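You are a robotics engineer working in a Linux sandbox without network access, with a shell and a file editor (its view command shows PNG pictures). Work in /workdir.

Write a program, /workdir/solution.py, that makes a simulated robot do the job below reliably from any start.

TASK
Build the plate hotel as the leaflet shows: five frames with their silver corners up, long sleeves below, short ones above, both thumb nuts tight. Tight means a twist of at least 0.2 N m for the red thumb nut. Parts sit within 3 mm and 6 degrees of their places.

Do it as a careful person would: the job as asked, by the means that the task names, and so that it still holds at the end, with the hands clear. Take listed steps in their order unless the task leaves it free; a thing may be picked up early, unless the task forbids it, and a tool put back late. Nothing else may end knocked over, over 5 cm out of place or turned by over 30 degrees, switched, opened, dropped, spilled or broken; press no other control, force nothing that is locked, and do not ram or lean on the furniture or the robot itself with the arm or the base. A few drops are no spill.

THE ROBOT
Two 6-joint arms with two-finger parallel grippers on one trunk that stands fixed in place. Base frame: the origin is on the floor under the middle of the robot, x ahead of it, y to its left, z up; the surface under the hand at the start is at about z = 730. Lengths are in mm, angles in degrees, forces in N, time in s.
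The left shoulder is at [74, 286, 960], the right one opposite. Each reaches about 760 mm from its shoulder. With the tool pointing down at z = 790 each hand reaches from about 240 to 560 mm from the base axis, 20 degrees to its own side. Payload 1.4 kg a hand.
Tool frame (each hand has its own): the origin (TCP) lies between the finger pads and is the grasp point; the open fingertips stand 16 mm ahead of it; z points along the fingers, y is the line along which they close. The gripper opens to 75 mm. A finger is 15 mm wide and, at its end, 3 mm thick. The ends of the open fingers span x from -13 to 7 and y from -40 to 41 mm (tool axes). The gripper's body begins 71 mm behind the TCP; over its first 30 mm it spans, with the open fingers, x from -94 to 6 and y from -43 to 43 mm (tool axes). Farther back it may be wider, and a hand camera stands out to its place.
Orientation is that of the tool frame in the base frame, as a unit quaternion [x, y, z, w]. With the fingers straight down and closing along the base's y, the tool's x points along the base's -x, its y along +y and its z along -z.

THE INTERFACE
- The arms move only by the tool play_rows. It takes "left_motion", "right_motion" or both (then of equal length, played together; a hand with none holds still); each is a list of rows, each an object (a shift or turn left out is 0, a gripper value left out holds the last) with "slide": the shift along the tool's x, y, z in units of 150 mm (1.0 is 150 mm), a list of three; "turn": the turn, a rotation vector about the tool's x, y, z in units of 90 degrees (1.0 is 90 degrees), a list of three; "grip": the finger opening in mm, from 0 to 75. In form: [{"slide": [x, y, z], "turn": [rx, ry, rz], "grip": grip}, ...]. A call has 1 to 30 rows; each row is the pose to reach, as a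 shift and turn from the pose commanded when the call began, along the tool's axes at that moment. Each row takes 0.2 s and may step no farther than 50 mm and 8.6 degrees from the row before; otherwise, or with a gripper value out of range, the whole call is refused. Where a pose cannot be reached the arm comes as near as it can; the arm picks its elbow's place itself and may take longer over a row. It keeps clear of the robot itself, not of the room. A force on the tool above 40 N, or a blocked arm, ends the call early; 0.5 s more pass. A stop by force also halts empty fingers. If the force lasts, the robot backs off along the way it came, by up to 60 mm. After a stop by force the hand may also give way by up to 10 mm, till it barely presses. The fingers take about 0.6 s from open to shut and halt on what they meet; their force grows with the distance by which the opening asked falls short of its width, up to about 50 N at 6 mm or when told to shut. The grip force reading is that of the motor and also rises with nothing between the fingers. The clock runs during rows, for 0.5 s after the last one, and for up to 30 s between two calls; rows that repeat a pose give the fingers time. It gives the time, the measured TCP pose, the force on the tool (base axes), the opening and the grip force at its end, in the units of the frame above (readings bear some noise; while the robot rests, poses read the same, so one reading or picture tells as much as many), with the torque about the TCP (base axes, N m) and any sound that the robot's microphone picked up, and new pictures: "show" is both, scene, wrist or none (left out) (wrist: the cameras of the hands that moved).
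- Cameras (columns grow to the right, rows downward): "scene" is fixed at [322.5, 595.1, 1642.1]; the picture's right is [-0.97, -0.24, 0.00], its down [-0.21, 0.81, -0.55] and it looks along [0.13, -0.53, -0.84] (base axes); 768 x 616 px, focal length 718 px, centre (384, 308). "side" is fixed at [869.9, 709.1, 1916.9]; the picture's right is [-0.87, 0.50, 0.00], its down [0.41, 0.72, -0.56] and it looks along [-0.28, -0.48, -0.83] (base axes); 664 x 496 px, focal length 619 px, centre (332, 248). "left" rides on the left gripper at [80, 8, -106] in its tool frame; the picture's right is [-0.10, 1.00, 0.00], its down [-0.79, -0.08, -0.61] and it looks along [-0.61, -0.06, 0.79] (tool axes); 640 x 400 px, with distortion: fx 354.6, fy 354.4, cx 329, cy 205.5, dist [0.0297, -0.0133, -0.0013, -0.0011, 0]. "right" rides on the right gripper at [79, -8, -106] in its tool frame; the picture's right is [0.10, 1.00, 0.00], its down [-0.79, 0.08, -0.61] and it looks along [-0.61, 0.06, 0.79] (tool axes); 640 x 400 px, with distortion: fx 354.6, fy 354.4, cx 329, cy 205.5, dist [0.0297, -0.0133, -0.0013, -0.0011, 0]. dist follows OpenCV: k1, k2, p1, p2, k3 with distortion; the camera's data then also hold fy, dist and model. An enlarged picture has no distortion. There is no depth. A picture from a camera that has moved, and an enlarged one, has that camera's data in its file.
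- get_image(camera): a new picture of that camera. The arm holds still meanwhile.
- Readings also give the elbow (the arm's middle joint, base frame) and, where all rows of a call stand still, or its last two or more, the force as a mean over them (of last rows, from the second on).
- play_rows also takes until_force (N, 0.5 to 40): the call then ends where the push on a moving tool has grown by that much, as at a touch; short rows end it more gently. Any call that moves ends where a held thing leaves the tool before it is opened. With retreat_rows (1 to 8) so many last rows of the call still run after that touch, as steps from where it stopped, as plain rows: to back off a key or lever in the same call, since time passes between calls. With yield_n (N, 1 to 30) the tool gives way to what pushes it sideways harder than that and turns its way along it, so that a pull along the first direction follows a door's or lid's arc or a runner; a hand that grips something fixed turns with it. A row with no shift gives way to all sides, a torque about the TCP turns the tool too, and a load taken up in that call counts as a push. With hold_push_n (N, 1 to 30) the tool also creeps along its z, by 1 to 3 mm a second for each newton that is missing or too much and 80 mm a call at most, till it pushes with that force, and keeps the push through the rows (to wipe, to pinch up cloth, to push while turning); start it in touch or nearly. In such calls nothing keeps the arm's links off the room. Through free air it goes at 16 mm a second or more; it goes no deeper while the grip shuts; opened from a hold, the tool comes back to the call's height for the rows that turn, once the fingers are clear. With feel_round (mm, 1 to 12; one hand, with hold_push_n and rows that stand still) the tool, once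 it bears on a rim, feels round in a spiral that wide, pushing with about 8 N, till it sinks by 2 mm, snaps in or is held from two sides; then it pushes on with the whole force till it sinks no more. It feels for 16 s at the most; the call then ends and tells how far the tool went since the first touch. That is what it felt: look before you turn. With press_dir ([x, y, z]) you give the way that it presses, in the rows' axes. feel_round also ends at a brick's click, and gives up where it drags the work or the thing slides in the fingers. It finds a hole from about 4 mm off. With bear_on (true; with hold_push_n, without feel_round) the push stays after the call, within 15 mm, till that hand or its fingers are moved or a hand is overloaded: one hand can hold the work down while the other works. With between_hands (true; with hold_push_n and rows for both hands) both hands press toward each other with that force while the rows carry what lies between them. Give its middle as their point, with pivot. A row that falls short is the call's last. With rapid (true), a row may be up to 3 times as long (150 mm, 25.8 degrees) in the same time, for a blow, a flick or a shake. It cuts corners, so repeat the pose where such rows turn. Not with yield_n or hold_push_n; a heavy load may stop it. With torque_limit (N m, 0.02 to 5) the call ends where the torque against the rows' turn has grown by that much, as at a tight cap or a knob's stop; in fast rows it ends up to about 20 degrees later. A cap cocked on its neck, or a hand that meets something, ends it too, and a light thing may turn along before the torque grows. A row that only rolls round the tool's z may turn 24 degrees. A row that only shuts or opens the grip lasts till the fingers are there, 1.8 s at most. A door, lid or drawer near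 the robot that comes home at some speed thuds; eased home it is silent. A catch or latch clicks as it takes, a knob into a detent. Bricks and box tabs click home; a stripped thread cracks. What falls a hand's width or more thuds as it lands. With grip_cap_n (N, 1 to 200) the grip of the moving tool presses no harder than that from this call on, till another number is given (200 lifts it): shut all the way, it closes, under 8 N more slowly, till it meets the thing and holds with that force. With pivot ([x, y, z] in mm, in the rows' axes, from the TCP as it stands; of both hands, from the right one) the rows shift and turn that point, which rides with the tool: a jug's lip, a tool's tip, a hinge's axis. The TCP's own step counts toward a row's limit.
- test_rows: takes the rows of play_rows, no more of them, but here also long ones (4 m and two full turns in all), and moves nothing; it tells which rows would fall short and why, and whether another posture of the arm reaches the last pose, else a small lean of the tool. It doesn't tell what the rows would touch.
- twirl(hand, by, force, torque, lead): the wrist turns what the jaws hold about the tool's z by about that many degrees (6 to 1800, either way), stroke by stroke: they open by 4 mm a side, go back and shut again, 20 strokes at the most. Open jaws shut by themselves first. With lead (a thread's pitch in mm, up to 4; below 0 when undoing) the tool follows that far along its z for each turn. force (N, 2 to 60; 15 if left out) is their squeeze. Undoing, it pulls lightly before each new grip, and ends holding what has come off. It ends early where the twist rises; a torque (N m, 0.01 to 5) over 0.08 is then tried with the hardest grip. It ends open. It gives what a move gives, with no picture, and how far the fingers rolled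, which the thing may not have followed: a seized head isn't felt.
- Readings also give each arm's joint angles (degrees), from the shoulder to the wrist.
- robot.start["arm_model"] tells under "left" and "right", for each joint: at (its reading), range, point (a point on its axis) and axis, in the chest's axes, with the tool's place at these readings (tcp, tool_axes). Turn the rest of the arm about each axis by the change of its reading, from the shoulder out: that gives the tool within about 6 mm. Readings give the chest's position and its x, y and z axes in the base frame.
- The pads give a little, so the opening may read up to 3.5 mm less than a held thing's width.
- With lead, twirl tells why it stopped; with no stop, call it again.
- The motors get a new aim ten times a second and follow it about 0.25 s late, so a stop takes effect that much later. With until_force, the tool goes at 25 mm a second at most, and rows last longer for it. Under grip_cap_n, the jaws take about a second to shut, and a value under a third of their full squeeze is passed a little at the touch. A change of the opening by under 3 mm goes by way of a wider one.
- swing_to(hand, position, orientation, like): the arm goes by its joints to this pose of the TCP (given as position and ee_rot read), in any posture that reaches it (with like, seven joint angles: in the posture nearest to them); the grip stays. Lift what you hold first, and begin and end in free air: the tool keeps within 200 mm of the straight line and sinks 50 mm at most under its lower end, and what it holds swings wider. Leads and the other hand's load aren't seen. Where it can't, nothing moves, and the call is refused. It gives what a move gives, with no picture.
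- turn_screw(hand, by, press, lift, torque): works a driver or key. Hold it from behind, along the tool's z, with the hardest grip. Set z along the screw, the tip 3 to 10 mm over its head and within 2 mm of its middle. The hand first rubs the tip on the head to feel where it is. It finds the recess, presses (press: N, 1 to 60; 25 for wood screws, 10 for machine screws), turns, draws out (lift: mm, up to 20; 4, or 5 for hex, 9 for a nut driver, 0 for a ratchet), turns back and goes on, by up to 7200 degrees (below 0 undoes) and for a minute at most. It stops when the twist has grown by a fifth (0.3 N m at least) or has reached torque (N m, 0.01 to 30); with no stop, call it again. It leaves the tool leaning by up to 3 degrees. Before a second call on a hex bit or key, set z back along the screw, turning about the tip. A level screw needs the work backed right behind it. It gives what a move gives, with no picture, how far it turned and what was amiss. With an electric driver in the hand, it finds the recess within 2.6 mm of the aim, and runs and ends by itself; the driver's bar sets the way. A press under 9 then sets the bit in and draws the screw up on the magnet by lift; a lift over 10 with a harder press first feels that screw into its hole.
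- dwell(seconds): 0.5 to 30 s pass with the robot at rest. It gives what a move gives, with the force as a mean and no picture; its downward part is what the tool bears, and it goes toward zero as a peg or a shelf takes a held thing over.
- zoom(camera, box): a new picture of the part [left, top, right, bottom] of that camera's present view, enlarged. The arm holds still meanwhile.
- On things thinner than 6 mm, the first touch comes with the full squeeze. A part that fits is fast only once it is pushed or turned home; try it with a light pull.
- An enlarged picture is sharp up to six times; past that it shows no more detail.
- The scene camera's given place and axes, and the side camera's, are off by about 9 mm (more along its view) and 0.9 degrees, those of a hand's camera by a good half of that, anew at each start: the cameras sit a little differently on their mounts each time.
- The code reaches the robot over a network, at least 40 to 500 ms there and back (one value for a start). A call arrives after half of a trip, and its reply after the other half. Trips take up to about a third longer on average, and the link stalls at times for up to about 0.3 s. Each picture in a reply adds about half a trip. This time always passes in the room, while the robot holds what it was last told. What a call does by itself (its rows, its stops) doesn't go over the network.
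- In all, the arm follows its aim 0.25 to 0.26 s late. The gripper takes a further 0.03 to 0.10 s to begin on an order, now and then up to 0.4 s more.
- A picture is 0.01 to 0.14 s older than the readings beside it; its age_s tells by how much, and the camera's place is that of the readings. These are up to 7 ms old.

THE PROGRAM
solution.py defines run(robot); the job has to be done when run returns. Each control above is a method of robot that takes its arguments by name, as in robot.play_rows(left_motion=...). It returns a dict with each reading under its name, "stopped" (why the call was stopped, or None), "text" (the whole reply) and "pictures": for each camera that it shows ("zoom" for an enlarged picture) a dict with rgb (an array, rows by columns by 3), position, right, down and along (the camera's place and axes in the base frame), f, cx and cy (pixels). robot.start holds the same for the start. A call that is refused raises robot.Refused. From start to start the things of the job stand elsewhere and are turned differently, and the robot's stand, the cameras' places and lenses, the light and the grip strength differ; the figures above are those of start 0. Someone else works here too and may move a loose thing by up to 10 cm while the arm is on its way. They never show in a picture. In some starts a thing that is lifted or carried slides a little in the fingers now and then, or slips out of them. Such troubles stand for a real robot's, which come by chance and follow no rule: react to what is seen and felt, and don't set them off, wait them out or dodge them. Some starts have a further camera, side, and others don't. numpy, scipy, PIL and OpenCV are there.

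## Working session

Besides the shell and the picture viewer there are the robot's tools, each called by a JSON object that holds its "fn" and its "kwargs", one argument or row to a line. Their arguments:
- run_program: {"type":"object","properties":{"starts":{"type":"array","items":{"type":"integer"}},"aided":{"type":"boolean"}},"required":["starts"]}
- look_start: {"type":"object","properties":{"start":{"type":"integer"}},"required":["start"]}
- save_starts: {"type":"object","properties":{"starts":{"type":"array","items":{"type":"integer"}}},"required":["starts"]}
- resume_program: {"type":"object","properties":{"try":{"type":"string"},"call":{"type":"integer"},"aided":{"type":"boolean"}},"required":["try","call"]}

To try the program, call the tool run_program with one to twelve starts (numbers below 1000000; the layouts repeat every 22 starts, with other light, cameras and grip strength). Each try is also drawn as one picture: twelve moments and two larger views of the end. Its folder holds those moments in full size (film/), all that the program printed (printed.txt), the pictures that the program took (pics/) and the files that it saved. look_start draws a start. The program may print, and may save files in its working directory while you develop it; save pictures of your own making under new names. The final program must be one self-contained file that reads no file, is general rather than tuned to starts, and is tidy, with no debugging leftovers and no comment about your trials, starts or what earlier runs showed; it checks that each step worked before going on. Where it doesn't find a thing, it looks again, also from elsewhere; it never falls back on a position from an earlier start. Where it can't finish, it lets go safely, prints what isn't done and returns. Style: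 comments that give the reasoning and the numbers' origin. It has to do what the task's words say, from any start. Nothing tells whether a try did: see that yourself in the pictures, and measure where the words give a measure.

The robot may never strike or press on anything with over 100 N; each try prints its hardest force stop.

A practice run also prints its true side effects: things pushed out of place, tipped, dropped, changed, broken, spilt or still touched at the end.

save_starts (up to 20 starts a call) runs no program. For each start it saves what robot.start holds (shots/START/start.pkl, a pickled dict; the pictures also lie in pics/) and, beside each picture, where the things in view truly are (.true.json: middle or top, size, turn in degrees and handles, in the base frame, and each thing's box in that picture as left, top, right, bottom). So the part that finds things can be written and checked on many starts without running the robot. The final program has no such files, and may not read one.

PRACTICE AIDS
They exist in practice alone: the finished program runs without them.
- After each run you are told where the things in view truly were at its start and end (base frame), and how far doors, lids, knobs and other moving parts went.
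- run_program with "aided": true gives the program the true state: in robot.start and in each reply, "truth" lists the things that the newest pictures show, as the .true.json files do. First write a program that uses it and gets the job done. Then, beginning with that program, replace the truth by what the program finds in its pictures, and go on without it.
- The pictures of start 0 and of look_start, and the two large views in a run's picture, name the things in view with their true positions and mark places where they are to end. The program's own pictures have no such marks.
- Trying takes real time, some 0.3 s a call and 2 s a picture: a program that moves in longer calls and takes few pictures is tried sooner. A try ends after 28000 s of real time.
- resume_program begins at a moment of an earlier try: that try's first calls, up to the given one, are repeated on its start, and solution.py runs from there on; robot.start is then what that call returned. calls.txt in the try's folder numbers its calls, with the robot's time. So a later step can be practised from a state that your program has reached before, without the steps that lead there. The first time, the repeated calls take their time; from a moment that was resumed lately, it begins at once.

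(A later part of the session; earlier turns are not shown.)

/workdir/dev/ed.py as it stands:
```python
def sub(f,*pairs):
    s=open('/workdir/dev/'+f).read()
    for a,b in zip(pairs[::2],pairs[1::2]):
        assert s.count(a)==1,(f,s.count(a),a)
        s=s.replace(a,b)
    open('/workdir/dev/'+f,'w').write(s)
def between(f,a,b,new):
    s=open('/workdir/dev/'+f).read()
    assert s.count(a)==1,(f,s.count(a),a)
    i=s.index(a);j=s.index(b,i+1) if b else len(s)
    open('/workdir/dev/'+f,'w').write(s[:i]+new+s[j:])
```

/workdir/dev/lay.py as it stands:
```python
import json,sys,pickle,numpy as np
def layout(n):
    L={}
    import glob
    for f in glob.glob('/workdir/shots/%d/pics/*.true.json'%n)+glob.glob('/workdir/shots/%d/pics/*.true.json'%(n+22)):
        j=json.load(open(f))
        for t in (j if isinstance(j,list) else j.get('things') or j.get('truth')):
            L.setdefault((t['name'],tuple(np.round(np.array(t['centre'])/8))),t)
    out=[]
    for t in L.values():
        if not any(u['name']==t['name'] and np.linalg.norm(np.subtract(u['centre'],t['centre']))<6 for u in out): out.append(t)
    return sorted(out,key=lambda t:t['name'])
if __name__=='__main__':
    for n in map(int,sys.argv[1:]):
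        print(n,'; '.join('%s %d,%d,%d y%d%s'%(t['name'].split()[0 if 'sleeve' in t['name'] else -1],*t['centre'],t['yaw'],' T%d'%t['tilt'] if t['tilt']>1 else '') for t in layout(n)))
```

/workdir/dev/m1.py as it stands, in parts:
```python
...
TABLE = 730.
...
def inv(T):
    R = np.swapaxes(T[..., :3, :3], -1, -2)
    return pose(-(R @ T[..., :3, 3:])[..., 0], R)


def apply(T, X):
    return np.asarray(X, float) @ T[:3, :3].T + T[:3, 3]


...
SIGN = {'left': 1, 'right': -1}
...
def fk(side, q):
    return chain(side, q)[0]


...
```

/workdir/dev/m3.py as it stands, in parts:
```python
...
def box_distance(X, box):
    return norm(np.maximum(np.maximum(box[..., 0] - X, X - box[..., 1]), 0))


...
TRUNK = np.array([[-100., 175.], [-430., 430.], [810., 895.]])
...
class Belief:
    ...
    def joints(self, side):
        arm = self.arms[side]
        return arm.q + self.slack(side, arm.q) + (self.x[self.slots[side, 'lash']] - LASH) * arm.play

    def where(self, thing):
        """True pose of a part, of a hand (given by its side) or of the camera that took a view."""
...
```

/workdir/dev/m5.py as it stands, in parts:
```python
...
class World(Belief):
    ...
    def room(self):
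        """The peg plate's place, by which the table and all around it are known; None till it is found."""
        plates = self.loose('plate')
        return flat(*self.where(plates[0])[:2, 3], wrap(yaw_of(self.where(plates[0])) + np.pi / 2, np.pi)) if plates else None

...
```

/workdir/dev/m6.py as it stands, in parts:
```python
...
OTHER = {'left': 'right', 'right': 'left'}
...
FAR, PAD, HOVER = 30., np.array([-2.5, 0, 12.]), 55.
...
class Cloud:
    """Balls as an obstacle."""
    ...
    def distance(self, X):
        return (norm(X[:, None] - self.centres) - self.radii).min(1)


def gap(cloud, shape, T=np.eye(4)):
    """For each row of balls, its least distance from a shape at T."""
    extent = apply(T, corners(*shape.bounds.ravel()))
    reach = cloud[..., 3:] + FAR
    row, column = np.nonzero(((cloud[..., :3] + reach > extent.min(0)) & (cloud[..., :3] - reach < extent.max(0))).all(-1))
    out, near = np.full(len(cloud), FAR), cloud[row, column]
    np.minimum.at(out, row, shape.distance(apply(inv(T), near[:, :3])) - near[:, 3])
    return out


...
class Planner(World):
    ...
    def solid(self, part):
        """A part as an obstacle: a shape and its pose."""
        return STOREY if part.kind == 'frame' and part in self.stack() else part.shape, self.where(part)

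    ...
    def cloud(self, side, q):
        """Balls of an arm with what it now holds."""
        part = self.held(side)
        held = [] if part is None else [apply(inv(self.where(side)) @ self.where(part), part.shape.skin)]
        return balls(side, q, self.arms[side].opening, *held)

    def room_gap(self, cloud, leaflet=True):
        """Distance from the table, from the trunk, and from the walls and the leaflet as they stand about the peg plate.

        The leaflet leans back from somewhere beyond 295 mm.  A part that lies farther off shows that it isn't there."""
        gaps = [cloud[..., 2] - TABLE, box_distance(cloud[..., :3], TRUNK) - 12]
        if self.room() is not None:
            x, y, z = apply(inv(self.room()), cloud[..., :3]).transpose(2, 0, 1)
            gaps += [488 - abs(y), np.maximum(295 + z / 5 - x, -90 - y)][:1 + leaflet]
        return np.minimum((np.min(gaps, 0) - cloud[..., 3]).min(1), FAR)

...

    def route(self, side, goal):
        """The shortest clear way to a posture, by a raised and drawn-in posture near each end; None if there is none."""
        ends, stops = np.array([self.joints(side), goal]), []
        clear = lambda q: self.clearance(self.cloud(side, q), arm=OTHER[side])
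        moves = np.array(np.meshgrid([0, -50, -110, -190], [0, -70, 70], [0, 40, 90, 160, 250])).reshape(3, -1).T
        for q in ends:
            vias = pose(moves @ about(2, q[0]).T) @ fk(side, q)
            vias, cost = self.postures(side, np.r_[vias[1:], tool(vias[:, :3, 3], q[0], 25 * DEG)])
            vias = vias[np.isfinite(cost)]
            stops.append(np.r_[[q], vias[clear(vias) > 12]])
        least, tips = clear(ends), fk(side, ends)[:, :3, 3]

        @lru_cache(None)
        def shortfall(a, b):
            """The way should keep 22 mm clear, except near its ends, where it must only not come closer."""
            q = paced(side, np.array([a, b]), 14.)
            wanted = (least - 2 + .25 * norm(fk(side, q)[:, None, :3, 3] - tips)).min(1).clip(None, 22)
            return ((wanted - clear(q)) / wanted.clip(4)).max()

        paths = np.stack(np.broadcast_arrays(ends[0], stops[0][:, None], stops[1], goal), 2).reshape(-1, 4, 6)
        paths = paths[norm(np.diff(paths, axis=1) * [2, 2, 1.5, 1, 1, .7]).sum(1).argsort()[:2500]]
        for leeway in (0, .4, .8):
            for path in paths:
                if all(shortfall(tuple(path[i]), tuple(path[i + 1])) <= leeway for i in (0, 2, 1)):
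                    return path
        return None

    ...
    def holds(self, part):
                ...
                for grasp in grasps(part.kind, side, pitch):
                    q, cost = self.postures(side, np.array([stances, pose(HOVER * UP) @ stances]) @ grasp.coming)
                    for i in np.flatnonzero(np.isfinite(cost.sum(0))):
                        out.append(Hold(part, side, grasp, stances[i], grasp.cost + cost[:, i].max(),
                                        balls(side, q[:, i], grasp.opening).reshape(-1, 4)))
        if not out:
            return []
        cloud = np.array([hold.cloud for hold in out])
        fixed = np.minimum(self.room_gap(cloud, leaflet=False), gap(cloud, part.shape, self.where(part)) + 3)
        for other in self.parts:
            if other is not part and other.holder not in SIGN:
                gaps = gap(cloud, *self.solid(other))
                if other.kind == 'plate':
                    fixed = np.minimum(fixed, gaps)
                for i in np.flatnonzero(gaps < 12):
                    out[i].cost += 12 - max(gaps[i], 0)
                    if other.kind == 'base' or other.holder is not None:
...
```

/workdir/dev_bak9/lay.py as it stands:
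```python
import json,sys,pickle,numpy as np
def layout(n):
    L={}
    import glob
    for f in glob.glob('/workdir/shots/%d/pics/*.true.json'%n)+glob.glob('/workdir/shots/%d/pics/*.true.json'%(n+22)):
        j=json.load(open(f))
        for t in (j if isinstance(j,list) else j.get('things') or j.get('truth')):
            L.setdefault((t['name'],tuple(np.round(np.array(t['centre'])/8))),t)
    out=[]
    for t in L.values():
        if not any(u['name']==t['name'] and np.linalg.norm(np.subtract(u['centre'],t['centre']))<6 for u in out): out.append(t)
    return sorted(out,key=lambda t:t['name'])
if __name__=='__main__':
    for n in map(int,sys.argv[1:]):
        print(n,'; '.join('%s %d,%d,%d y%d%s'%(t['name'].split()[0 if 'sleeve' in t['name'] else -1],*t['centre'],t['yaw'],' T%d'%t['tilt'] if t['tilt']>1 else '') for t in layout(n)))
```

```bash
cd /workdir/dev; sed -n 1,290p m7.py
```

```text
# ---------------------------------------------------------------- the job

# The leaflet's order, from the base up.
ORDER = ['frame', 'long', 'long'] * 2 + ['frame', 'short', 'short'] * 2 + ['frame', 'nut', 'nut']
NAMES = {'plate': 'peg plate', 'base': 'base', 'frame': 'frame', 'long': 'long sleeve', 'short': 'short sleeve', 'nut': 'thumb nut'}
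# In kg, from how far the arms sag under them.
MASS = {'frame': .25, 'long': .02, 'short': .01, 'nut': .01}
# The force in N with which each hand has to pull for the base to slide, from how far the arms lag.
DRAG = 4.5
# The rods' pitch in mm, and how high a nut's foot is when its thread first bites; both were measured on the kit.
THREAD, BITE = 1.25, ROD_TOP - 5
# The twist in N m at which a nut counts as tight: the 0.2 that is asked for, and the reading's noise on top.
TIGHT = .28
# So many steps may pass without a part being fitted; a mishap counts four.
PATIENCE = 32
# Pad place, azimuth and tilt for the left hand: out of the other's way, and places to look over the table from.
PARKED = (310, 310, 1010), 0, 8
LOOKOUTS = [((400, 250, 900), 10, 5), ((420, 200, 1010), -35, 10), ((380, 330, 860), 25, 15), ((280, 170, 980), -60, -5),
            ((500, 300, 960), 0, 15), ((300, 380, 930), 50, -10), ((560, 200, 930), -60, 25), ((290, 200, 880), -85, 5)]


class Job(Rig):
    def __init__(self, robot):
        super().__init__(robot)
        if hasattr(self, 'tight'): return  # DEV
        self.tight, self.hold, self.searched = set(), None, False

    # -- looking

    def survey(self, camera, view=None):
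        view = view or self.look(camera)
        if camera in SIGN and self.world.held(camera) is None:
            self.world.see_fingers(view)
        seen = self.world.survey(view)
        show(self, view)  # DEV
        return seen

    def posture(self, side, place):
        (x, y, z), azimuth, tilt = place
        return ik(side, tool([x, y * SIGN[side], z], azimuth * SIGN[side] * DEG, tilt * DEG))[0]

    def park(self, *sides):
        for side in sides:
            self.travel(side, self.posture(side, PARKED))

    def look_from(self, side, place):
        q = self.posture(side, place)
        if self.world.clearance(balls(side, q[None], 75), arm=OTHER[side])[0] > 25:
            self.travel(side, q, grip=75)
            self.survey(side)

    def get_ready(self):
        """Find the parts.  Seeing the same ones from several postures also shows how each arm's readings err."""
        world = self.world
        if world.parts: return resumed(self)  # DEV
        for side in SIGN:
            world.see_fingers(self.views[side])
        for camera in sorted(self.views, key=lambda name: name in SIGN):
            world.survey(self.views[camera])
            show(self, self.views[camera])  # DEV
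        self.park(*SIGN)
        for side in SIGN:
            for place in LOOKOUTS[:4]:
                self.look_from(side, place)
            self.park(side)
        for camera in self.views:
            self.survey(camera)

    def search(self, kind):
        """Look for what is missing: on the rods, where a part may have slipped on, then all over the table."""
        world = self.world
        for side in SIGN if kind in world.fallen else ():
            # What made the part fall may have pushed the base, too.
            world.base().votes = 1
            self.look_from(side, LOOKOUTS[1])
        for side in world.due()[:1 if kind == 'frame' else 2] if kind in world.fallen else ():
            if kind in world.missing():
                self.find_on_rod(Part(kind), side, BITE if kind == 'nut' else world.top(side))
        for place, side in product(LOOKOUTS, SIGN):
            if world.missing():
                self.look_from(side, place)
            for camera in set(self.views) - set(SIGN) if world.missing() else ():
                self.survey(camera)
        self.searched = True

    # -- taking and setting down

    def take(self, hold):
        """Pick a part up, and measure how it sits in the hand."""
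        world, part, side, grasp, self.hold = self.world, hold.part, hold.side, hold.grasp, hold
        say('take', part.kind, side, hold.stance[:3, 3], 'cost', hold.cost, 'tilt', np.arccos(-(hold.stance @ grasp.coming)[2, 2]) / DEG, 'width', grasp.width, 'pitch', pitch_of(hold.stance))  # DEV
        self.park(OTHER[side])
        self.travel(side, ik(side, shifted(hold.pose, HOVER * UP))[0], grip=grasp.opening)
        world.loosen(part, 3, .3, 3, .3)
        view = self.look(side)
        if part not in self.survey(side, view):
            world.forget(part)
            raise Mishap('the %s is not where it was' % NAMES[part.kind])
        if part.kind in ('frame', 'nut') and world.turned_over(view, part):
            raise Mishap('the %s lies the other way up' % NAMES[part.kind])
        stance = min(world.stances(part, side), key=lambda T: norm(norm((T - hold.stance)[:3, :3])))
        if norm(stance[:3, 3] - hold.stance[:3, 3]) > 12 or abs(stance - hold.stance)[:3, :3].max() > .2:
            raise Mishap('the %s has been moved' % NAMES[part.kind])
        hold.stance, T = stance, stance @ grasp.coming
        self.go(side, shifted(T, 9 * UP), 20)
        self.go(side, T, 5)
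        # A finger that touches a standing sleeve 4 mm before the other would tip it over.
        if self.trim(side, T, [PAD], 1.2, 3, (.8, .8, .8)) > 3.5:
            raise Mishap('the fingers do not get round the %s' % NAMES[part.kind])
        if not self.shut([side], grasp.width):
            say('  shut', self.arms[side].opening)  # DEV
            raise Mishap('the fingers missed the %s' % NAMES[part.kind])
        say('  shut', self.arms[side].opening, self.reply[side + '_gripper_force'])  # DEV
        # The fingers centre the part between them; along their pads it stays where it stood.
        off = (apply(inv(world.where(side)), apply(T, PAD)) - PAD) * [1, 0, 1]
        world.put(part, world.where(side) @ pose(off) @ inv(grasp.held), self.unsure(part, 1), side)
        self.arms[side].load = MASS[part.kind] * GRAVITY, part.rest[:3, 3]
        self.go(side, shifted(world.where(side), 15 * UP), 8)
        self.go(side, shifted(T, HOVER * UP), 20)
        self.check_hold(side, grasp.width)

    @staticmethod
    def unsure(part, times):
        """Doubt about a held part's pose.  A frame is held by one end, so a small turn moves its middle."""
        return np.array([2.5, 2.5, 1.5, 2] if part.kind == 'frame' else [1.2, 1.2, 2, 2]) * times

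    def check_hold(self, side, width):
        """Look at a held part.  It may have slid, so the search is wider than the doubt about it."""
        world, part = self.world, self.world.held(side)
        view = self.look(side)
        world.loosen(part, *self.unsure(part, .5))
        if self.grips(side, width) and not world.see(view, part).taken:
            world.loosen(part, *self.unsure(part, 3))
            if not world.see(view, part).taken:
                show(self, view)  # DEV
                raise Mishap('the %s is not seen in the hand' % NAMES[part.kind])
        show(self, view)  # DEV
        if not self.grips(side, width):
            raise Mishap('the %s has slipped out' % NAMES[part.kind])
        return view

    def placing(self, side, T):
        """The tool pose that has the held part at T."""
        return T @ inv(self.world.where(self.world.held(side))) @ self.world.where(side)

    def let_go(self, side, opening, T, doubt, holder=None):
        part = self.world.held(side)
        self.arms[side].load = NO_LOAD
        self.grip([side], opening)
        self.world.put(part, T, doubt, holder)

    def set_down(self, side, T, opening):
        self.travel(side, ik(side, self.placing(side, shifted(T, HOVER * UP)))[0])
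        self.go(side, self.placing(side, shifted(T, 7 * UP)), 18)
        self.go(side, self.placing(side, shifted(T, -1.5 * UP)), 3, free=False)
        self.let_go(side, opening, T, (4, .3, 4, .3))
        self.rise(side, HOVER, 18)
        self.survey(side)

    def fetch(self, part, sides, keep):
        """Put a part where it is out of the way and easy to take; what hinders that goes first."""
        world = self.world
        for _ in range(3):
            holds = world.fetching(part)
            if not holds or not holds[0].blockers:
                break
            part, sides, keep = holds[0].blockers[0], SIGN, keep + [(Cloud(holds[0].cloud), np.eye(4))]
        # A nut that has fallen over is first stood up, by quarter turns, for whichever hand.
        sides = SIGN if part.kind == 'nut' and world.where(part)[2, 2] < .7 else sides
        for pitch in (0, 90, 270):
            tried = set()
            for hold in holds:
                if not hold.blockers and hold.can_rest(pitch) and (hold.side, hold.grasp) not in tried and len(tried) < 8:
                    tried.add((hold.side, hold.grasp))
                    T = world.spot(hold, pitch, sides, keep)
                    if T is not None:
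                        say('fetch to', T[:3, 3], yaw_of(T) / DEG, pitch)  # DEV
                        self.take(hold)
                        return self.set_down(hold.side, T, hold.grasp.opening)
        raise Mishap('a %s cannot be fetched' % NAMES[part.kind])

    def drag(self, way, hauls):
        """Slide the base to its working place by its rods.  At over 2 kg it is too heavy to lift at full reach."""
        world, base = self.world, self.world.base()
        say('drag', way[0, :3, 3], yaw_of(way[0]) / DEG, way[-1, :3, 3], yaw_of(way[-1]) / DEG, [(h.pad, round(h.tilt / DEG), round(h.aside / DEG)) for h in hauls])  # DEV
        for haul in hauls:
            self.travel(haul.side, ik(haul.side, haul.poses(way[0], 45))[0], grip=40)
            world.loosen(base, 2, 0, 1)
            self.survey(haul.side)
        now = world.where(world.base())
        if abs(now - way[0])[:3, 3].max() > 8 or abs(wrap(yaw_of(now) - yaw_of(way[0]))) > .1:
            raise Mishap('the base has been moved')
        self.together({haul.side: haul.poses(now[None]) for haul in hauls}, 12)
        if not self.shut(SIGN, 2 * ROD_RADIUS, 30):
            raise Mishap('the fingers missed a rod')
        # The arms are soft, so each is led by the force that its rod takes, and each leg starts from where they got to.
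        for goal in way[[2, 4, 6, 8, 8]]:
            turn = wrap(yaw_of(goal) - yaw_of(now))
            moves = [((goal - now) @ haul.pad)[:3] for haul in hauls]
            if norm(moves).max() > 7:
                for haul, move in zip(hauls, moves):
                    self.arms[haul.side].load = -DRAG * move / norm(moves).max(), PAD
                self.together({haul.side: haul.poses(sweep(now, goal, turn)[1:]) for haul in hauls}, 9, free=False)
                a, b = (apply(world.where(haul.side), PALM) for haul in sorted(hauls, key=lambda haul: haul.pad[0]))
                now = flat(*(a + b)[:2] / 2, np.arctan2(*(b - a)[1::-1]))
                world.put(base, now, (5, .1, 3, .05))
                say('  dragged', (goal - now)[:3, 3], wrap(yaw_of(goal) - yaw_of(now)) / DEG, a, b)  # DEV
        for arm in self.arms.values():
            arm.load = NO_LOAD
        self.together({haul.side: haul.poses(now[None]) for haul in hauls}, 9, free=False)
        self.grip(SIGN, 40)
        self.together({haul.side: haul.poses(now[None], 45) for haul in hauls}, 15)
        for side in SIGN:
            self.survey(side)

    # -- threading

    def measure_at_rod(self, side, width, points):
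        """Measure the held part against the rods, from its own hand and, across that, from the other.

        Tells whether the other hand's enlarged picture showed the part with a rod, or a nut with the frame under it."""
        world, part, base, other = self.world, self.world.held(side), self.world.base(), OTHER[side]
        served = SIGN if part.kind == 'frame' else [side]
        # A rod is thin and may be mistaken for the gap beside it, so what is stacked right under it goes first.
        cues = [base] + list(dict.fromkeys(p for s in SIGN for p in world.threaded(s)[-1:]))
        rod = lambda s: world.see_rod(view, base, world.end(s), max(world.top(s), ROD_TOP - 70)).taken
        world.loosen(base, .7, 0, .3)
        view = self.check_hold(side, width)
        for cue in cues:
            world.see(view, cue, .7)
        rod(side)
        show(self, view, 'rod')  # DEV
        view = self.look(other)
        for cue in cues + [part]:
            world.see(view, cue, .7)
        show(self, view, 'obs')  # DEV
        view = self.zoom(other, points, 15)
        seen = world.see(view, part).taken
        landmarks = [world.see(view, cue, .7).taken for cue in cues if part.kind == 'nut'] + [rod(s) for s in served]
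        show(self, view, 'zoom')  # DEV
        return seen and any(landmarks)

    def drop_on(self, side, holes, tips):
        """Lower the held part so that its holes take the rods' tips.  Tells whether they did."""
        world, part = self.world, self.world.held(side)
        off = lambda: apply(world.where(part), holes) - tips
        # A part that has missed stops on a tip, or 3 mm lower on the thread's shoulder.  A nut drops only 5 mm in all.
        wanted, enough = (4, 2.7) if part.kind == 'nut' else (6.5, 6)
        self.sink(side, off()[:, 2].max() + (7 if part.kind == 'nut' else 11))
        for hole in np.resize(holes, (2 * len(holes), 3)):
            say('   sank', off().ravel(), self.arms[side].lag() / DEG)  # DEV
            if off()[:, 2].max() > -wanted:
                self.jiggle(side, apply(inv(world.where(side)) @ world.where(part), hole))
        say('  sunk', off().ravel(), self.arms[side].lag() / DEG)  # DEV
        return off()[:, 2].max() < -enough and norm(off()[:, :2]).max() < 7

    def thread(self, side, grasp):
        """Put the held part on its rod, or a frame on both, and follow it down as far as the hand can."""
        world, part, other = self.world, self.world.held(side), OTHER[side]
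        kind, holes = part.kind, np.array([(SPAN, 0, 0), (-SPAN, 0, 0)] if part.kind == 'frame' else [(0., 0, 0)])
        held = lambda: inv(world.where(part)) @ world.where(side)
        cost, azimuth = world.threading(kind, side, held(), grasp.width)
        if cost == np.inf:
            raise Mishap('the %s sits badly in the hand' % NAMES[kind])
        at = lambda foot: world.seat(kind, side, foot, azimuth) @ held()
        tips = lambda: apply(world.seat(kind, side, ROD_TOP, azimuth), holes)
        points = np.concatenate([tips() + h * UP for h in (-30, -10, 8)] + [
            apply(world.seat(kind, side, ROD_TOP + 7, azimuth), part.shape.marks)])

        def lined_up():
            """Measure and trim in turn.  The chamfers catch a rod from 2.5 mm off; half of that is left for the measuring."""
            for _ in range(4):
                if not self.measure_at_rod(side, grasp.width, points):
                    return False
                before = apply(world.where(part), holes)
                left = self.trim(side, at(ROD_TOP + 7), apply(inv(held()), holes), .8, 4, (1, 1, .2))
                say('  left', left, 'moved', norm(apply(world.where(part), holes) - before).max())  # DEV
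                if left < 1.3 and norm(apply(world.where(part), holes) - before).max() < 6:
                    break
            return left < 2.5

        self.travel(side, ik(side, at(ROD_TOP + 24))[0])
        for _ in range(4):
            self.travel(other, world.viewpoint(other, points, ik(side, at(ROD_TOP + 7))[0]), grip=75)
            self.go(side, at(ROD_TOP + 8), 8)
            if lined_up() and self.drop_on(side, holes, tips()):
                break
            self.rise(side, 18 + (tips() - apply(world.where(part), holes))[:, 2].max(), 8)
```

```bash
cd /workdir/dev; sed -n 291,540p m7.py; cat dbg.py
```

```text
            self.take_charge(side)
            world.distrust(other)
        else:
            raise Mishap('the %s does not go on its rod' % NAMES[kind])
        opening, grip, seat = grasp.width + 14, held(), world.top(side)
        if kind == 'nut':
            # A first turn, with a light push, starts the thread, so that the nut can't wobble when it is let go.
            turned = np.clip(world.stroke(side, grip)[1], azimuth - 60 * DEG, azimuth)
            self.park(other)
            self.shut([side], grasp.width, 20)
            self.turn(side, grip, BITE - 2, azimuth, turned, free=False)
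            self.let_go(side, opening, world.seat(kind, side, BITE), (.4, 1.5, .2, .3), world.base())
            self.turn(side, grip, BITE, turned, azimuth)
            return self.rise(side, 25, 15)
        foot = world.depth(side, grip, kind, azimuth, opening)
        self.go(side, at(foot), 12, free=False)
        say('  down to', foot, 'seat', seat, world.where(part)[2, 3] - TABLE, self.arms[side].strain() / DEG)  # DEV
        self.let_go(side, opening, world.seat(kind, side, seat), (.4, .3, .2, .3), world.base())
        self.go(side, world.seat(kind, side, ROD_TOP + 12, azimuth) @ grip, 20, free=False)
        if self.find_on_rod(part, side, seat) is None:
            raise Mishap('the %s is not seen on its seat' % NAMES[kind])

    def find_on_rod(self, part, side, foot):
        """Look for a part on a side's rod with its foot about so high.  Gives the height found, or None and loses it."""
        world = self.world
        world.put(part, world.seat(part.kind, side, foot), (.4, 1.5, .2, .3), world.base())
        for camera in (OTHER[side], side):
            points = apply(world.where(part), part.shape.marks)
            self.travel(camera, world.viewpoint(camera, points, world.joints(OTHER[camera])), grip=75)
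            world.loosen(world.base(), 1, 0, .5)
            view = self.look(camera)
            world.see(view, world.base())
            seen = world.see(view, part, .55).taken
            show(self, view, 'confirm')  # DEV
            if seen:
                say('  found at', world.where(part)[2, 3] - TABLE, foot)  # DEV
                return world.where(part)[2, 3] - TABLE
            world.distrust(camera)
        world.lose(part)
        return None

    # -- the nuts

    def turn(self, side, held, foot, a, b, **options):
        """Swing a hand round its rod from one azimuth to another, as if it held a nut with its foot so high."""
        path = ik(side, self.world.seat('nut', side, foot, np.linspace(a, b, 25)) @ held)[0]
        self.follow({side: paced(side, path, 30.)}, **options)

    def screw(self, nut, side):
        """Turn a nut down stroke by stroke, till the twist on it is high enough.

        twirl would need the tool upright over the rod, which is out of reach."""
        world, seat, width = self.world, self.world.top(side) - nut.shape.height, 2 * nut.shape.radius
        held = max((holding((0, 0, 15), 0, tilt * DEG) for tilt in (30, 38, 22, 46, 52)),
                   key=lambda held: round(np.ptp(world.stroke(side, held)), 3))
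        first, last = world.stroke(side, held)
        if first - last < 30 * DEG:
            raise Mishap('the %s hand has no room to turn its nut' % side)
        here = middle = (first + last) / 2
        foot = max(world.where(nut)[2, 3] - TABLE, seat)
        say('screw', side, first / DEG, last / DEG, foot, np.arccos(-held[2, 2]) / DEG)  # DEV
        hover = lambda: self.travel(side, ik(side, world.seat('nut', side, foot + 28, middle) @ held)[0], grip=width + 15)
        self.park(OTHER[side])
        hover()
        world.loosen(world.base(), 1, 0, .5)
        view = self.look(side)
        self.survey(side, view)
        if not world.see(view, nut).taken:
            if self.find_on_rod(nut, side, foot) is None:
                raise Mishap('the thumb nut is not on its rod')
            self.park(OTHER[side])
            hover()
        show(self, view, 'nut')  # DEV
        foot = max(world.where(nut)[2, 3] - TABLE, seat)
        self.go(side, world.seat('nut', side, foot, middle) @ held, 10)

        def swing(azimuth, **options):
            nonlocal here
            self.turn(side, held, foot, here, azimuth, **options)
            here = azimuth
            return self.reply[side + '_wrist_torque'][2]

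        def stroke(azimuths, squeeze, limit):
            """Grip, turn piece by piece till the twist passes the limit, and let go.  Gives the twist and whether the pads slid."""
            nonlocal foot
            swing(azimuths[0])
            self.trim(side, world.seat('nut', side, foot, here) @ held, [PAD], 2, 2, (1, 1, 1))
            if not self.shut([side], width, squeeze):
                raise Mishap('the fingers missed the thumb nut')
            axis = lambda: (world.where(side) @ inv(held))[:2, 3]
            gripped = axis()
            for azimuth in azimuths[1:]:
                twist = swing(azimuth, free=False) - zero
                # Pads that slide round a fast nut roll the hand aside, and off the nut after some 10 mm.
                slid = norm(axis() - gripped) > 5.5
                say('  turned', foot, azimuth / DEG, self.arms[side].opening, self.reply[side + '_gripper_force'], axis() - gripped, untwist(inv(world.seat('nut', side, foot, here)) @ world.where(side) @ inv(held))[:3], 'twist', twist, zero, nut_truth(self, side) if len(azimuths) > 2 else '')  # DEV
                if twist > limit or slid:
                    break
            # The pads give and creep, so the nut follows only nine tenths of a stroke.
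            foot = max(foot - .9 * THREAD * (azimuths[0] - here) / (2 * np.pi), seat)
            world.put(nut, world.seat('nut', side, foot), (.3, 1, 0, .3), world.base())
            self.grip([side], width + 15)
            return twist, slid

        # The twist grows by 0.007 N m a degree once the nut is down, so it is read every 30 degrees, or every 10 near the end.
        long, short = np.linspace(first, last, 2 + int((first - last) / (30.1 * DEG))), middle + np.linspace(15, -15, 4) * DEG
        # The joints' friction shows in the torque that is read, so a stroke with open fingers gives its zero.
        zero = np.mean([swing(azimuth) for azimuth in short][1:])
        # Long strokes with a light grip run the nut down, short firm ones tighten it.
        # The pads slip at 0.012 N m for each newton, so the thread can't be stripped.
        resisted, confirmed = False, 0
        for _ in range(12 + int(3 * np.pi * (foot + 1 - seat) / THREAD / (first - last))):
            twist, slid = stroke(short, 40, TIGHT) if resisted else stroke(long, 20, TIGHT / 2)
            confirmed = (confirmed + 1) * (resisted and twist > TIGHT)
            resisted = slid or twist > TIGHT / 2
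            if confirmed == 2:
                break
        else:
            raise Mishap('the thumb nut does not get tight')
        swing(middle)
        self.rise(side, 30, 15)
        found = self.find_on_rod(nut, side, seat)
        if found is None or found > seat + 2.5:
            raise Mishap('the thumb nut is not seen down on the frame')
        self.tight.add(side)

    # -- the whole

    def step(self):
        """Do the next thing: tighten a nut, look for what is missing, make room, move the base, fetch a part or fit one."""
        world, self.hold = self.world, None
        self.survey('scene')
        for side in SIGN:
            # Rows are shifts from the last command, so an error in that would stay; each step starts afresh.
            self.arms[side].astray = True
            for part in world.threaded(side):
                if part.kind == 'nut' and side not in self.tight:
                    return self.screw(part, side)
        kind = ORDER[len(world.stack())]
        lacking = [NAMES[needed] for needed in (*SINGLE, kind) if not world.loose(needed)]
        if world.missing() and not self.searched:
            return self.search(kind)
        if lacking:
            raise Mishap('no %s is to be found' % lacking[0])
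        way, hauls, chores = world.station()
        keep = [(YARD, T) for T in (way[::2] if hauls else way[:1])]
        if chores:
            return self.fetch(chores[0], SIGN, keep)
        if hauls:
            return self.drag(way, hauls)
        best = {(part, side): world.best_hold(part, side) for part in world.loose(kind) for side in SIGN}
        # Of parts that come in pairs, each arm takes first what the other could not use.
        worth = lambda part, side: (min(best[part, side][0], 200) + norm(world.middle(part) - root(side)) / 50
                                    - (kind != 'frame') * min(best[part, OTHER[side]][0], 200) / 3)
        part, side = min(product(world.loose(kind), world.due()), key=lambda pair: worth(*pair))
        hold = best[part, side][1]
        if hold is None:
            return self.fetch(part, [side], keep)
        if hold.blockers:
            return self.fetch(hold.blockers[0], SIGN, keep + [(Cloud(hold.cloud), np.eye(4))])
        self.take(hold)
        self.thread(side, hold.grasp)

    def recover(self):
        """Get both hands free and empty: a part that is still held goes back to where it was taken."""
        world = self.world
        for side, arm in self.arms.items():
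            if world.held(side) and arm.opening < 9:
                world.lose(world.held(side))
            if not world.held(side):
                arm.load = NO_LOAD
            self.take_charge(side)
            if not world.held(side) and arm.opening < 50:
                self.grip([side], arm.opening + 18)
        for side, arm in self.arms.items():
            part = world.held(side)
            if part:
                self.park(OTHER[side])
                skin = spread(part.shape.skin, world.where(part)[None])
                low = TABLE + ROD_TOP + 15 - skin[..., 2].min()
                if low > 0 and gap(skin, TOWER, world.where(world.base()))[0] < 1:
                    self.rise(side, low, 12)
                self.set_down(side, self.hold.stance, arm.opening + 18)
        self.park(*SIGN)

    def attempt(self, action):
        """Whether an action went without a mishap.  Whatever went wrong, the hands are still to be brought clear."""
        try:
            action()
            return True
        except Exception as mishap:
            if not isinstance(mishap, (Mishap, self.robot.Refused)): import traceback; say('CRASH', traceback.format_exc())  # DEV
            print('At %.0f s: %s.' % (self.reply['t'], mishap))
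            say('MISHAP', mishap)  # DEV
            self.world.failed_holds += [self.hold] if self.hold and action == self.step else []
            self.searched = False
            return False

    def lower(self, side):
        """Bring what a hand holds straight down till it rests on something."""
        world = self.world
        part = world.held(side)
        height = apply(world.where(part), part.shape.skin)[:, 2].min() - TABLE
        self.go(side, shifted(world.where(side), -height * UP), 10, free=False, until_force=15)

    def build(self):
        progress = lambda: len(self.world.stack()) + len(self.tight)
        fine, patience = self.attempt(self.get_ready), PATIENCE
        while len(self.tight) < 2 and patience > 0:
            keep_state(self, fine)  # DEV
            before = progress()
            fine = self.attempt(self.step if fine else self.recover)
            patience -= 1 if fine else 4
            if progress() > before:
                patience, self.world.failed_views = PATIENCE, []
        if not self.attempt(self.recover):
            for side in SIGN:
                if self.world.held(side):
                    self.attempt(lambda: self.lower(side))
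                    self.attempt(lambda: self.grip([side], 75))
                    self.world.lose(self.world.held(side))
            self.attempt(self.recover)

    def report(self):
        undone = ['%s (part %d of %d) not fitted' % (NAMES[kind], i + 1, len(ORDER))
                  for i, kind in enumerate(ORDER) if i >= len(self.world.stack())]
        undone += ['%s thumb nut not tight' % side for side in SIGN if side not in self.tight]
        print('Not done: %s.' % '; '.join(undone) if undone else 'The plate hotel is built and both thumb nuts are tight.')


def run(robot):
    job = Job(counted(robot))  # DEV
    try:  # DEV
        job.build()  # DEV
        job.report()  # DEV
    except SystemExit:  # DEV
        pass  # DEV
    finally:  # DEV
        finish(job)  # DEV
    return  # DEV
    job = Job(robot)
    job.build()
    job.report()


import pickle,time,os
np.set_printoptions(precision=2,suppress=True,linewidth=220,legacy='1.25')
LOG=[];NPIC=[0];FITS=[];TRUTH=[];NOW=[0];T0=time.process_time()
OUT=[None]
def say(*a):
    if OUT[0] is None: OUT[0]=open('say.txt','w')
    print('%6.1f'%NOW[0],*[round(float(x),2) if isinstance(x,(float,np.floating)) else x for x in a],file=OUT[0],flush=True)
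def log(rig):
    NOW[0]=rig.reply['t']
    LOG.append(dict(t=rig.reply['t'],stopped=rig.reply['stopped'],**{s:dict(q=a.q,cmd=a.command,way=a.way,lead=a.lead(a.q),open=a.opening,load=a.load,moved=a.moved,F=rig.reply[s+'_ft_force'],M=rig.reply[s+'_wrist_torque']) for s,a in rig.arms.items()}))
    txt=rig.reply['text']
    for w in ('thud','crack','click','short','Sound','sound'):
        if w in txt: say('  TEXT',txt[max(0,txt.find(w)-60):txt.find(w)+140].replace('\n',' | '));break
def finish(job):
    pickle.dump(LOG,open('log.pkl','wb'));say('END cpu',time.process_time()-T0);print('stack',len(job.world.stack()),'tight',job.tight,'t',job.reply['t'])
KIND={'hotel base':'base','plate frame':'frame','long sleeve':'long','short sleeve':'short','red thumb nut':'nut'}
HALFH={'base':107,'frame':9,'long':20,'short':12,'nut':8,'plate':3}
def show(rig,view,name=''):
    B=rig.world
    txt=' '.join('%s%s%.2f/%.2f'%('rod' if isinstance(f,RodFit) else p.kind[:2],'' if f.taken else '!',f.good,f.share) for p,f in FITS if f.share>.15 and (name or p.holder in SIGN or not f.taken))
    draw(B,view,view.camera+name)
    if TRUTH and (name or view.camera in SIGN):
        for k,e,t in compare(B,TRUTH,True)[0]:
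            if e is not None and (k=='base' or t['centre'][2]>775): txt+=' |%s %s'%(k,e)
    say('    pic',NPIC[0],view.camera,name,txt)
def draw(B,view,name=None,hulls=False,save=True):
    im=cv2.resize((255*(view.rgb/255.)**.7).astype(np.uint8),None,fx=2,fy=2,interpolation=cv2.INTER_CUBIC)
    if hulls: im[cv2.resize(np.uint8(np.isfinite(B.depths(view,[]))),None,fx=2,fy=2)>0,0]=200
    for p,f in FITS:
        if not hasattr(f,'trace'): continue
        uv=f.trace.uv if hasattr(f,'rod') else view.px(apply(f.T,f.trace.X))
        for u,m in zip(uv,f.met): cv2.circle(im,tuple(int(v) for v in (u*2+.5)*16),16,((0,255,0) if f.taken else (255,160,0)) if m else (255,0,0),-1,cv2.LINE_AA,4)
        cv2.putText(im,'%s %.2f/%.2f'%(p.kind[:2],f.good,f.share),tuple(int(v) for v in uv.mean(0)*2+[12,-12]),0,.5,(255,0,255),1,cv2.LINE_AA)
    FITS.clear()
    if save: NPIC[0]+=1;cv2.imwrite('d%03d_%s.jpg'%(NPIC[0],name or view.camera),im[...,::-1],[cv2.IMWRITE_JPEG_QUALITY,75])
    return im
def compare(B,truth,held=False):
    """match parts to truth; returns text"""
    out=[];left=[p for p in B.parts if not held or p.kind=='base' or p.holder in SIGN]
    for t in truth:
        k=KIND.get(t['name']);L=[p for p in left if p.kind==k]
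        d=lambda p:apply(B.where(p),[0,0,HALFH[k]])-t['centre']
        p=min(L,key=lambda p:norm(d(p))) if L else None
        if p is None or norm(d(p))>(15 if held else 40): out.append((k,None,t));continue
        left.remove(p);T=B.where(p)
        out.append((k,np.r_[d(p),wrap(yaw_of(T)/DEG-t['yaw'],180) if k in('frame','base') else np.arccos(abs(T[2,2]))/DEG-t['tilt']],t))
    return out,[p for p in left if p.kind!='plate']

import sys,types,copy
CALLS=[0]
class counted:
    def __init__(s,r): s.r=r
    def __getattr__(s,n):
        v=getattr(s.r,n)
        if n in('start','Refused'): return v
        def f(**k):
            CALLS[0]+=1;return v(**k)
        return f
def nut_truth(job,side):
    if not TRUTH or not os.path.exists('/workdir/dev/nuttruth'): return ''
    r=job.robot.get_image(camera=side);t=[t for t in r.get('truth') or [] if 'nut' in t['name'] and t['centre'][2]>900]
    return [(x['centre'][2],x['yaw']) for x in t]
def my_start(): return os.getcwd().split('start')[-1].split('_')[0]
def as_module():
    m=types.ModuleType('sol');m.__dict__.update(globals());sys.modules['sol']=m
    for c in list(globals().values()):
        if isinstance(c,type) and c.__name__ in('Arm','Planner','Part','View','Slab','Barrel','Hold','Grasp'): c.__module__='sol'
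def keep_state(job,fine):
    if job.robot.__class__.__name__!='counted': return
    as_module();d={k:v for k,v in vars(job).items() if k not in('robot','reply')}
    d['views']={k:copy.copy(v) for k,v in job.views.items()}
    for v in d['views'].values(): v.rgb,v.mixes=None,{}
    say('STATE',CALLS[0],len(job.world.stack()),fine)
    pickle.dump((d,CALLS[0],fine),open('state_%d.pkl'%CALLS[0],'wb'))
    if os.path.exists('/workdir/dev/stop') or os.path.exists('stop'): raise SystemExit
def restore(job):
    if not job.reply['t']>0: return False
    as_module();d,CALLS[0],job.was_fine=pickle.load(open(dict(l.split() for l in open('/workdir/dev/resume.txt'))[my_start()],'rb'));vars(job).update(d)
    job.note(job.reply);NOW[0]=job.reply['t']
    for p in job.world.parts: p.shape=SHAPES[p.kind]
    return True
def resumed(job):
    f='/workdir/dev/hook_%s.py'%my_start()
    if os.path.exists(f): exec(open(f).read(),globals());hook(job)
    if not job.was_fine: job.recover()
```

```bash
cd /workdir/dev; cat dry.py st.py ed.py; cat ../mk.sh; ls ../runs | tail -14
```

```text
"""offline dry run: perfect arms, perfect belief"""
from env import *
import io,contextlib
g=build('m1','m2','m3','m5','m6','m4','m7','dbg');globals().update(g)
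from lay import layout
g['show']=lambda *a:None
PLATE=[(409,30),(410,30),(410,30),(360,-70),(460,-20),(409,30),(360,30),(409,30),(410,30),(310,30),(409,-20),(360,-20),(409,30),(410,-70),(409,30),(409,30),(410,30),(360,-20),(360,30),(409,-70),(409,-20),(310,30)]
class F: taken=True
class Dry(Job):
    def __init__(s,n,seed=0):
        st=start(n)
        class R: start=st;Refused=KeyboardInterrupt
        super().__init__(R);w=s.world;s.rows=0;s.ev=[];s.worst=99;w.turned_over=lambda *a:False;s.tw=0
        w.see=w.see_rod=lambda *a,**k:F;w.see_fingers=lambda v:F;w.survey=lambda v:list(w.parts);w.slack=lambda side,q:0*q
        w.put(Part('plate'),flat(*PLATE[n%22],np.pi/2),(0,));rng=np.random.default_rng(seed)
        L=layout(n%22);mv=rng.integers(len(L)) if seed else -1
        for i,t in enumerate(L):
            k=KIND[t['name']];c=np.array(t['centre'],float)
            R_=about(2,t['yaw']*DEG)
            if t['tilt']>45: R_=about(2,LY[n%22]*DEG)@about(1,np.pi/2)
            if k=='nut' and NUT: rng2=np.random.default_rng(n+i+NUT[0]);pit=rng2.choice([90,180]);R_=about(2,rng2.uniform(0,7))@about(1,pit*DEG);c[2]+=5.6*(pit==90);s.ev.append('[nut%d]'%pit)
            p=Part(k);w.put(p,pose(c-R_[:,2]*HALFH[k],R_),(0,))
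            if i==mv: moved=p
        s.ready=False
        if seed:
            for _ in range(200):
                a=rng.uniform(0,7);T=shifted(w.where(moved),rng.uniform(50,100)*np.array([np.cos(a),np.sin(a),0]));T[2,3]-=w.floor(w.middle(moved))-TABLE if moved.kind!='base' else 0
                if w.on_table(apply(T,moved.shape.skin),15).all() and all(gap(spread(moved.shape.skin,T[None]),TOWER if o.kind=='base' else o.shape,w.where(o))[0]>12 and (moved.kind!='base' or gap(spread(o.shape.skin,w.where(o)[None]),TOWER,T)[0]>12) for o in w.parts if o is not moved) and min(bearing(x,T[:3,3])[0] for x in SIGN)<max(690,min(bearing(x,w.where(moved)[:3,3])[0] for x in SIGN)):
                    w.put(moved,T,(0,));s.ev.append('[%s>%d,%d]'%(moved.kind,*T[:2,3]));break
    def get_ready(s):
        s.park(*SIGN)
        for side in SIGN:
            for place in LOOKOUTS: s.look_from(side,place)
            s.park(side)
    def attempt(s,a):
        ok=super().attempt(a)
        if not ok:
            s.ev.append('!')
            if s.ev.count('!')>4: raise SystemExit
        return ok
    def turn(s,side,held,foot,a,b,**o):
        super().turn(side,held,foot,a,b,**o);s.reply={**s.reply,side+'_wrist_torque':[0,0,.4*(s.arms[side].opening<30 and foot<202.1)]}
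    def screw(s,nut,side): s.width=27.2;super().screw(nut,side)
    def take_charge(s,side): s.arms[side].astray=False
    def look(s,c): return s.views[c]
    def zoom(s,c,*a): return s.views[c]
    def follow(s,paths,grip=None,free=True,**o):
        for side,p in paths.items():
            p=np.array(p);s.rows+=len(p)+4
            if (p<LOW).any() or (p>HIGH).any(): say('LIMIT',side,(p.min(0)/DEG,p.max(0)/DEG));s.ev.append('LIMIT')
            s.arms[side].q=s.arms[side].command=p[-1]
            if grip is not None: s.arms[side].opening=grip
        NOW[0]=s.rows*.2
    def grip(s,sides,opening,**o):
        for side in sides: s.arms[side].opening=opening or s.width
    def jiggle(s,*a): pass
    def lower(s,*a): pass
    def nudge(s,side,step): s.arms[side].q=s.arms[side].q+step
    def take(s,h): s.width=h.grasp.width;s.ev.append('%s%s%d'%(h.side[0].upper(),h.part.kind[0],round(np.arccos(-(h.stance@h.grasp.coming)[2,2])/DEG)));super().take(h)
    def set_down(s,*a): s.ev[-1]='('+s.ev[-1]+')';super().set_down(*a)
    def drag(s,way,h): T=way[-1];s.width=8;s.ev.append('BASE%d,%d,%d@%d,%d'%(*T[:2,3],yaw_of(T)/DEG,h[0].pad[2],h[1].pad[2]));super().drag(way,h)
NUT=[int(os.environ['NUT'])] if 'NUT' in os.environ else []
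LY={0:0,1:0,6:0,12:0}
def lying_yaws():
    for n in LY:
        s=start(n+22 if n==12 else n);arms={k:Arm(k,s) for k in SIGN};B=World(arms);V={k:View(k,p) for k,p in s['pictures'].items()}
        for k in SIGN: B.mounts[k]=inv(arms[k].read_pose)@V[k].given;B.see_fingers(V[k])
        for k in ('scene','side','left','right'):
            if k in V: B.survey(V[k])
        print(n,[(p.kind,np.arctan2(*B.where(p)[1::-1,2])/DEG) for p in B.parts if abs(B.where(p)[2,2])<.7])
if __name__=='__main__':
    if sys.argv[1]=='y': lying_yaws();sys.exit()
    for a in sys.argv[1:]:
        n,seed=(list(map(int,a.split(':')))+[0])[:2];g['OUT'][0]=open('/tmp/dry_%s.txt'%a,'w');t0=time.time();j=Dry(n,seed);buf=io.StringIO()
        try:
            with contextlib.redirect_stdout(buf): j.build()
        except SystemExit: pass
        print(a,'OK' if len(j.tight)==2 else 'FAIL',' '.join(set(l.split(':')[1] for l in buf.getvalue().splitlines())),'%ds cpu%d'%(j.rows*.2,time.time()-t0),' '.join(j.ev),flush=True)
"""load a saved state: from st import *; job=state(run,t)"""
from env import *
import types,re
g=build('m1','m2','m3','m5','m6','m4','m7','dbg');globals().update(g)
m=types.ModuleType('sol');m.__dict__.update(g);sys.modules['sol']=m
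def state(run,t):
    L=[l.split() for l in open('/workdir/runs/%s/say.txt'%run) if 'STATE' in l and float(l.split()[0])<=t]
    d=pickle.load(open('/workdir/runs/%s/state_%s.pkl'%(run,L[-1][2]),'rb'))[0]
    for p in d['world'].parts: p.shape=SHAPES[p.kind]
    return types.SimpleNamespace(**d)
def logat(run,t): return min(pickle.load(open('/workdir/runs/%s/log.pkl'%run,'rb')),key=lambda e:abs(e['t']-t))
def near(run,t,side):
    j=state(run,t);w=j.world;a=logat(run,t)[side];w.arms[side].q=a['q'];q=w.joints(side);c=balls(side,q[None],a['open'])
    print('pad',apply(fk(side,q),PAD),'tilt',np.arccos(-fk(side,q)[2,2])/DEG,'room',w.room_gap(c),'lowest',(c[0,:,2]-c[0,:,3]).min())
    for p in w.parts:
        s,T=w.solid(p);d=s.distance(apply(inv(T),c[0,:,:3]))-c[0,:,3]
        if d.min()<25: print('  ',p.kind,T[:3,3],round(d.min(),1),'ball',d.argmin(),c[0,d.argmin()])
    return j
def sub(f,*pairs):
    s=open('/workdir/dev/'+f).read()
    for a,b in zip(pairs[::2],pairs[1::2]):
        assert s.count(a)==1,(f,s.count(a),a)
        s=s.replace(a,b)
    open('/workdir/dev/'+f,'w').write(s)
def between(f,a,b,new):
    s=open('/workdir/dev/'+f).read()
    assert s.count(a)==1,(f,s.count(a),a)
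    i=s.index(a);j=s.index(b,i+1) if b else len(s)
    open('/workdir/dev/'+f,'w').write(s[:i]+new+s[j:])
#!/bin/bash
cd /workdir/dev; for n in "$@"; do cat $n.py; done > ../solution.py; python3 -m py_compile ../solution.py; date
021_start6
021_start8
022_start4
022_start46
022_start49
022_start51
022_start53
022_start54
022_start55
022_start58
022_start61
022_start62
022_start64
022_start65
```

```bash
cd /workdir/dev; export OMP_NUM_THREADS=1
python3 - <<'EOF'
from ed import *
sub('m6.py',
'''    out, near = np.full(len(cloud), FAR), cloud[row, column]
    np.minimum.at(out, row, shape.distance(apply(inv(T), near[:, :3])) - near[:, 3])
    return out
''','''    out = np.full(len(cloud), FAR)
    for batch in np.array_split(np.arange(len(row)), len(row) // 2000 + 1):
        near = cloud[row[batch], column[batch]]
        np.minimum.at(out, row[batch], shape.distance(apply(inv(T), near[:, :3])) - near[:, 3])
    return out
''',
'''fixed = np.minimum(self.room_gap(cloud, leaflet=False), gap(cloud, part.shape, self.where(part)) + 3)''',
'''# A part that lies where the leaflet was thought to stand shows that it isn't there.
        fixed = np.minimum(self.room_gaps(cloud)[:3].min(0), gap(cloud, part.shape, self.where(part)) + 3)''')
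between('m6.py','    def room_gap(self','    def route(','''    def room_gaps(self, cloud):
        """Distances from the table and the trunk, and from the walls and the leaflet as they stand about the peg plate.

        The leaflet leans back from somewhere beyond 295 mm."""
        gaps = [cloud[..., 2] - TABLE, box_distance(cloud[..., :3], TRUNK) - 12]
        if self.room() is not None:
            x, y, z = apply(inv(self.room()), cloud[..., :3]).transpose(2, 0, 1)
            gaps += [488 - abs(y), np.maximum(295 + z / 5 - x, -90 - y)]
        return np.minimum((gaps - cloud[..., 3]).min(2), FAR)

    def gaps(self, cloud, but=(), arm=None):
        """Distances from each piece of the room, from each part that no hand holds, and from an arm as it stands."""
        gaps = [gap(cloud, *self.solid(p)) for p in self.parts if p.holder not in SIGN and p not in but]
        if arm:
            gaps.append(gap(cloud, Cloud(self.cloud(arm, self.joints(arm)[None])[0] + [0, 0, 0, 12])))
        return np.array([*self.room_gaps(cloud), *gaps])

    def clearance(self, cloud, but=(), arm=None):
        return self.gaps(cloud, but, arm).min(0)

''')
sub('m6.py',
'''        clear = lambda q: self.clearance(self.cloud(side, q), arm=OTHER[side])''','''        gaps = lambda q: self.gaps(self.cloud(side, q), arm=OTHER[side])''',
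'''vias[clear(vias) > 12]])
        least, tips = clear(ends), fk(side, ends)[:, :3, 3]
''','''vias[gaps(vias).min(0) > 12]])
        # An end that seems to overlap one thing gives no licence to touch another.
        least, tips = gaps(ends), fk(side, ends)[:, :3, 3]
        least = np.minimum(least, least.min(0).clip(4))[:, None]
''',
'''- tips)).min(1).clip(None, 22)
            return ((wanted - clear(q)) / wanted.clip(4)).max()''','''- tips)).min(2).clip(None, 22)
            return ((wanted - gaps(q)) / wanted.clip(4)).max()''')
sub('st.py','w.room_gap(c)','w.room_gaps(c).ravel()')
EOF
grep -n "MISHAP\|STATE\|take\|fetch\|station\|drag" ../runs/022_start65/say.txt | awk '$2>250' | cut -c1-220 | head -70; python3 lay.py 21 | cut -c1-200
```

```text
116: 263.5 STATE 156 2 True
118: 263.5 station 0 [443.31  24.76] 89.78 0.44 best 0.44 stay 0.44 []
119: 263.5 take long right [ 462.08 -135.77  729.82] cost 1.56 tilt 38.0 width 18.0 pitch 0
138: 310.1 STATE 182 3 True
140: 310.1 station 0 [443.69  22.54] 89.88 0.24 best 0.24 stay 0.24 []
141: 310.1 take frame right [ 397.2  -257.81  730.08] cost 6.6 tilt 34.0 width 47 pitch 0
149: 333.2 MISHAP the fingers missed the frame
150: 333.2 STATE 194 3 False
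151: 339.6 STATE 198 3 True
153: 339.6 station 0 [443.54  22.45] 89.86 0.28 best 0.28 stay 0.28 []
154: 339.6 take frame left [533.4  300.99 729.88] cost 7.0 tilt 33.99 width 47 pitch 0
199: 398.1 STATE 240 4 True
201: 398.1 station 0 [446.58  24.66] 89.4 1.2 best 1.2 stay 1.2 []
202: 398.1 take long left [ 261.75 -140.31  730.77] cost 1.74 tilt 38.0 width 18.0 pitch 0
222: 445.1 STATE 267 5 True
224: 445.1 station 0 [444.99  26.59] 89.57 0.86 best 0.86 stay 0.86 []
225: 445.1 take long right [636.3   47.52 728.62] cost 15.02 tilt 56.0 width 18.0 pitch 0
231: 469.7 MISHAP the fingers do not get round the long sleeve
232: 469.7 STATE 278 5 False
233: 478.1 STATE 283 5 True
235: 478.1 station 52 [441.74 120.  ] 72.0 352.31 best 352.31 stay 927.31 []
236: 478.1 drag [470.22  22.45 730.12] 76.34 [441.74 120.   730.  ] 72.0 [(array([ 84.,   0., 165.,   1.]), 42, 0), (array([-84.,   0., 165.,   1.]), 42, 0)]
239: 496.2   dragged [-6.25 14.26  0.09] -2.24 [451.55 -47.67 900.98] [487.14 112.84 896.32]
240: 498.9   dragged [-4.3   8.23  0.06] -0.98 [439.2  -16.54 899.22] [481.36 142.52 895.03]
241: 501.1   dragged [-2.79  9.44  0.03] -0.49 [428.31   6.99 896.57] [474.99 165.36 894.56]
242: 503.3   dragged [-3.75  8.87  0.  ] -0.98 [421.36  32.32 898.47] [469.62 189.95 894.56]
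243: 504.9   dragged [-3.6   8.76  0.  ] -1.12 [421.48  32.6  898.58] [469.2  189.88 894.51]
246: 509.7 STATE 302 5 True
248: 509.7 station 0 [446.82 103.83] 74.05 31.9 best 31.9 stay 31.9 []
249: 509.7 MISHAP a long sleeve cannot be fetched
250: 509.7 STATE 303 5 False
251: 523.4 STATE 309 5 True
253: 523.4 station 0 [446.51 104.11] 73.78 32.43 best 32.43 stay 32.43 []
254: 523.4 MISHAP a long sleeve cannot be fetched
255: 523.4 STATE 310 5 False
256: 523.4 STATE 312 5 True
258: 523.4 station 0 [446.35 104.18] 73.72 32.57 best 32.57 stay 32.57 []
259: 523.4 MISHAP a long sleeve cannot be fetched
260: 523.4 STATE 313 5 False
261: 523.4 STATE 315 5 True
263: 523.4 station 0 [446.26 104.23] 73.7 32.61 best 32.61 stay 32.61 []
264: 523.4 MISHAP a long sleeve cannot be fetched
265: 523.4 STATE 316 5 False
266: 523.4 STATE 318 5 True
268: 523.4 station 0 [446.19 104.26] 73.67 32.66 best 32.66 stay 32.66 []
269: 523.4 MISHAP a long sleeve cannot be fetched
270: 523.4 STATE 319 5 False
271: 523.4 STATE 321 5 True
273: 523.4 station 0 [446.15 104.28] 73.67 32.67 best 32.67 stay 32.67 []
274: 523.4 MISHAP a long sleeve cannot be fetched
21 base 455,30,837 y-90; long 648,54,750 y-112; long 367,48,750 y77; long 566,25,750 y-27; long 307,49,756 y-53; frame 543,307,739 y-104; frame 592,-205,739 y-16; frame 399,258,739 y-93; frame 412,-25
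```

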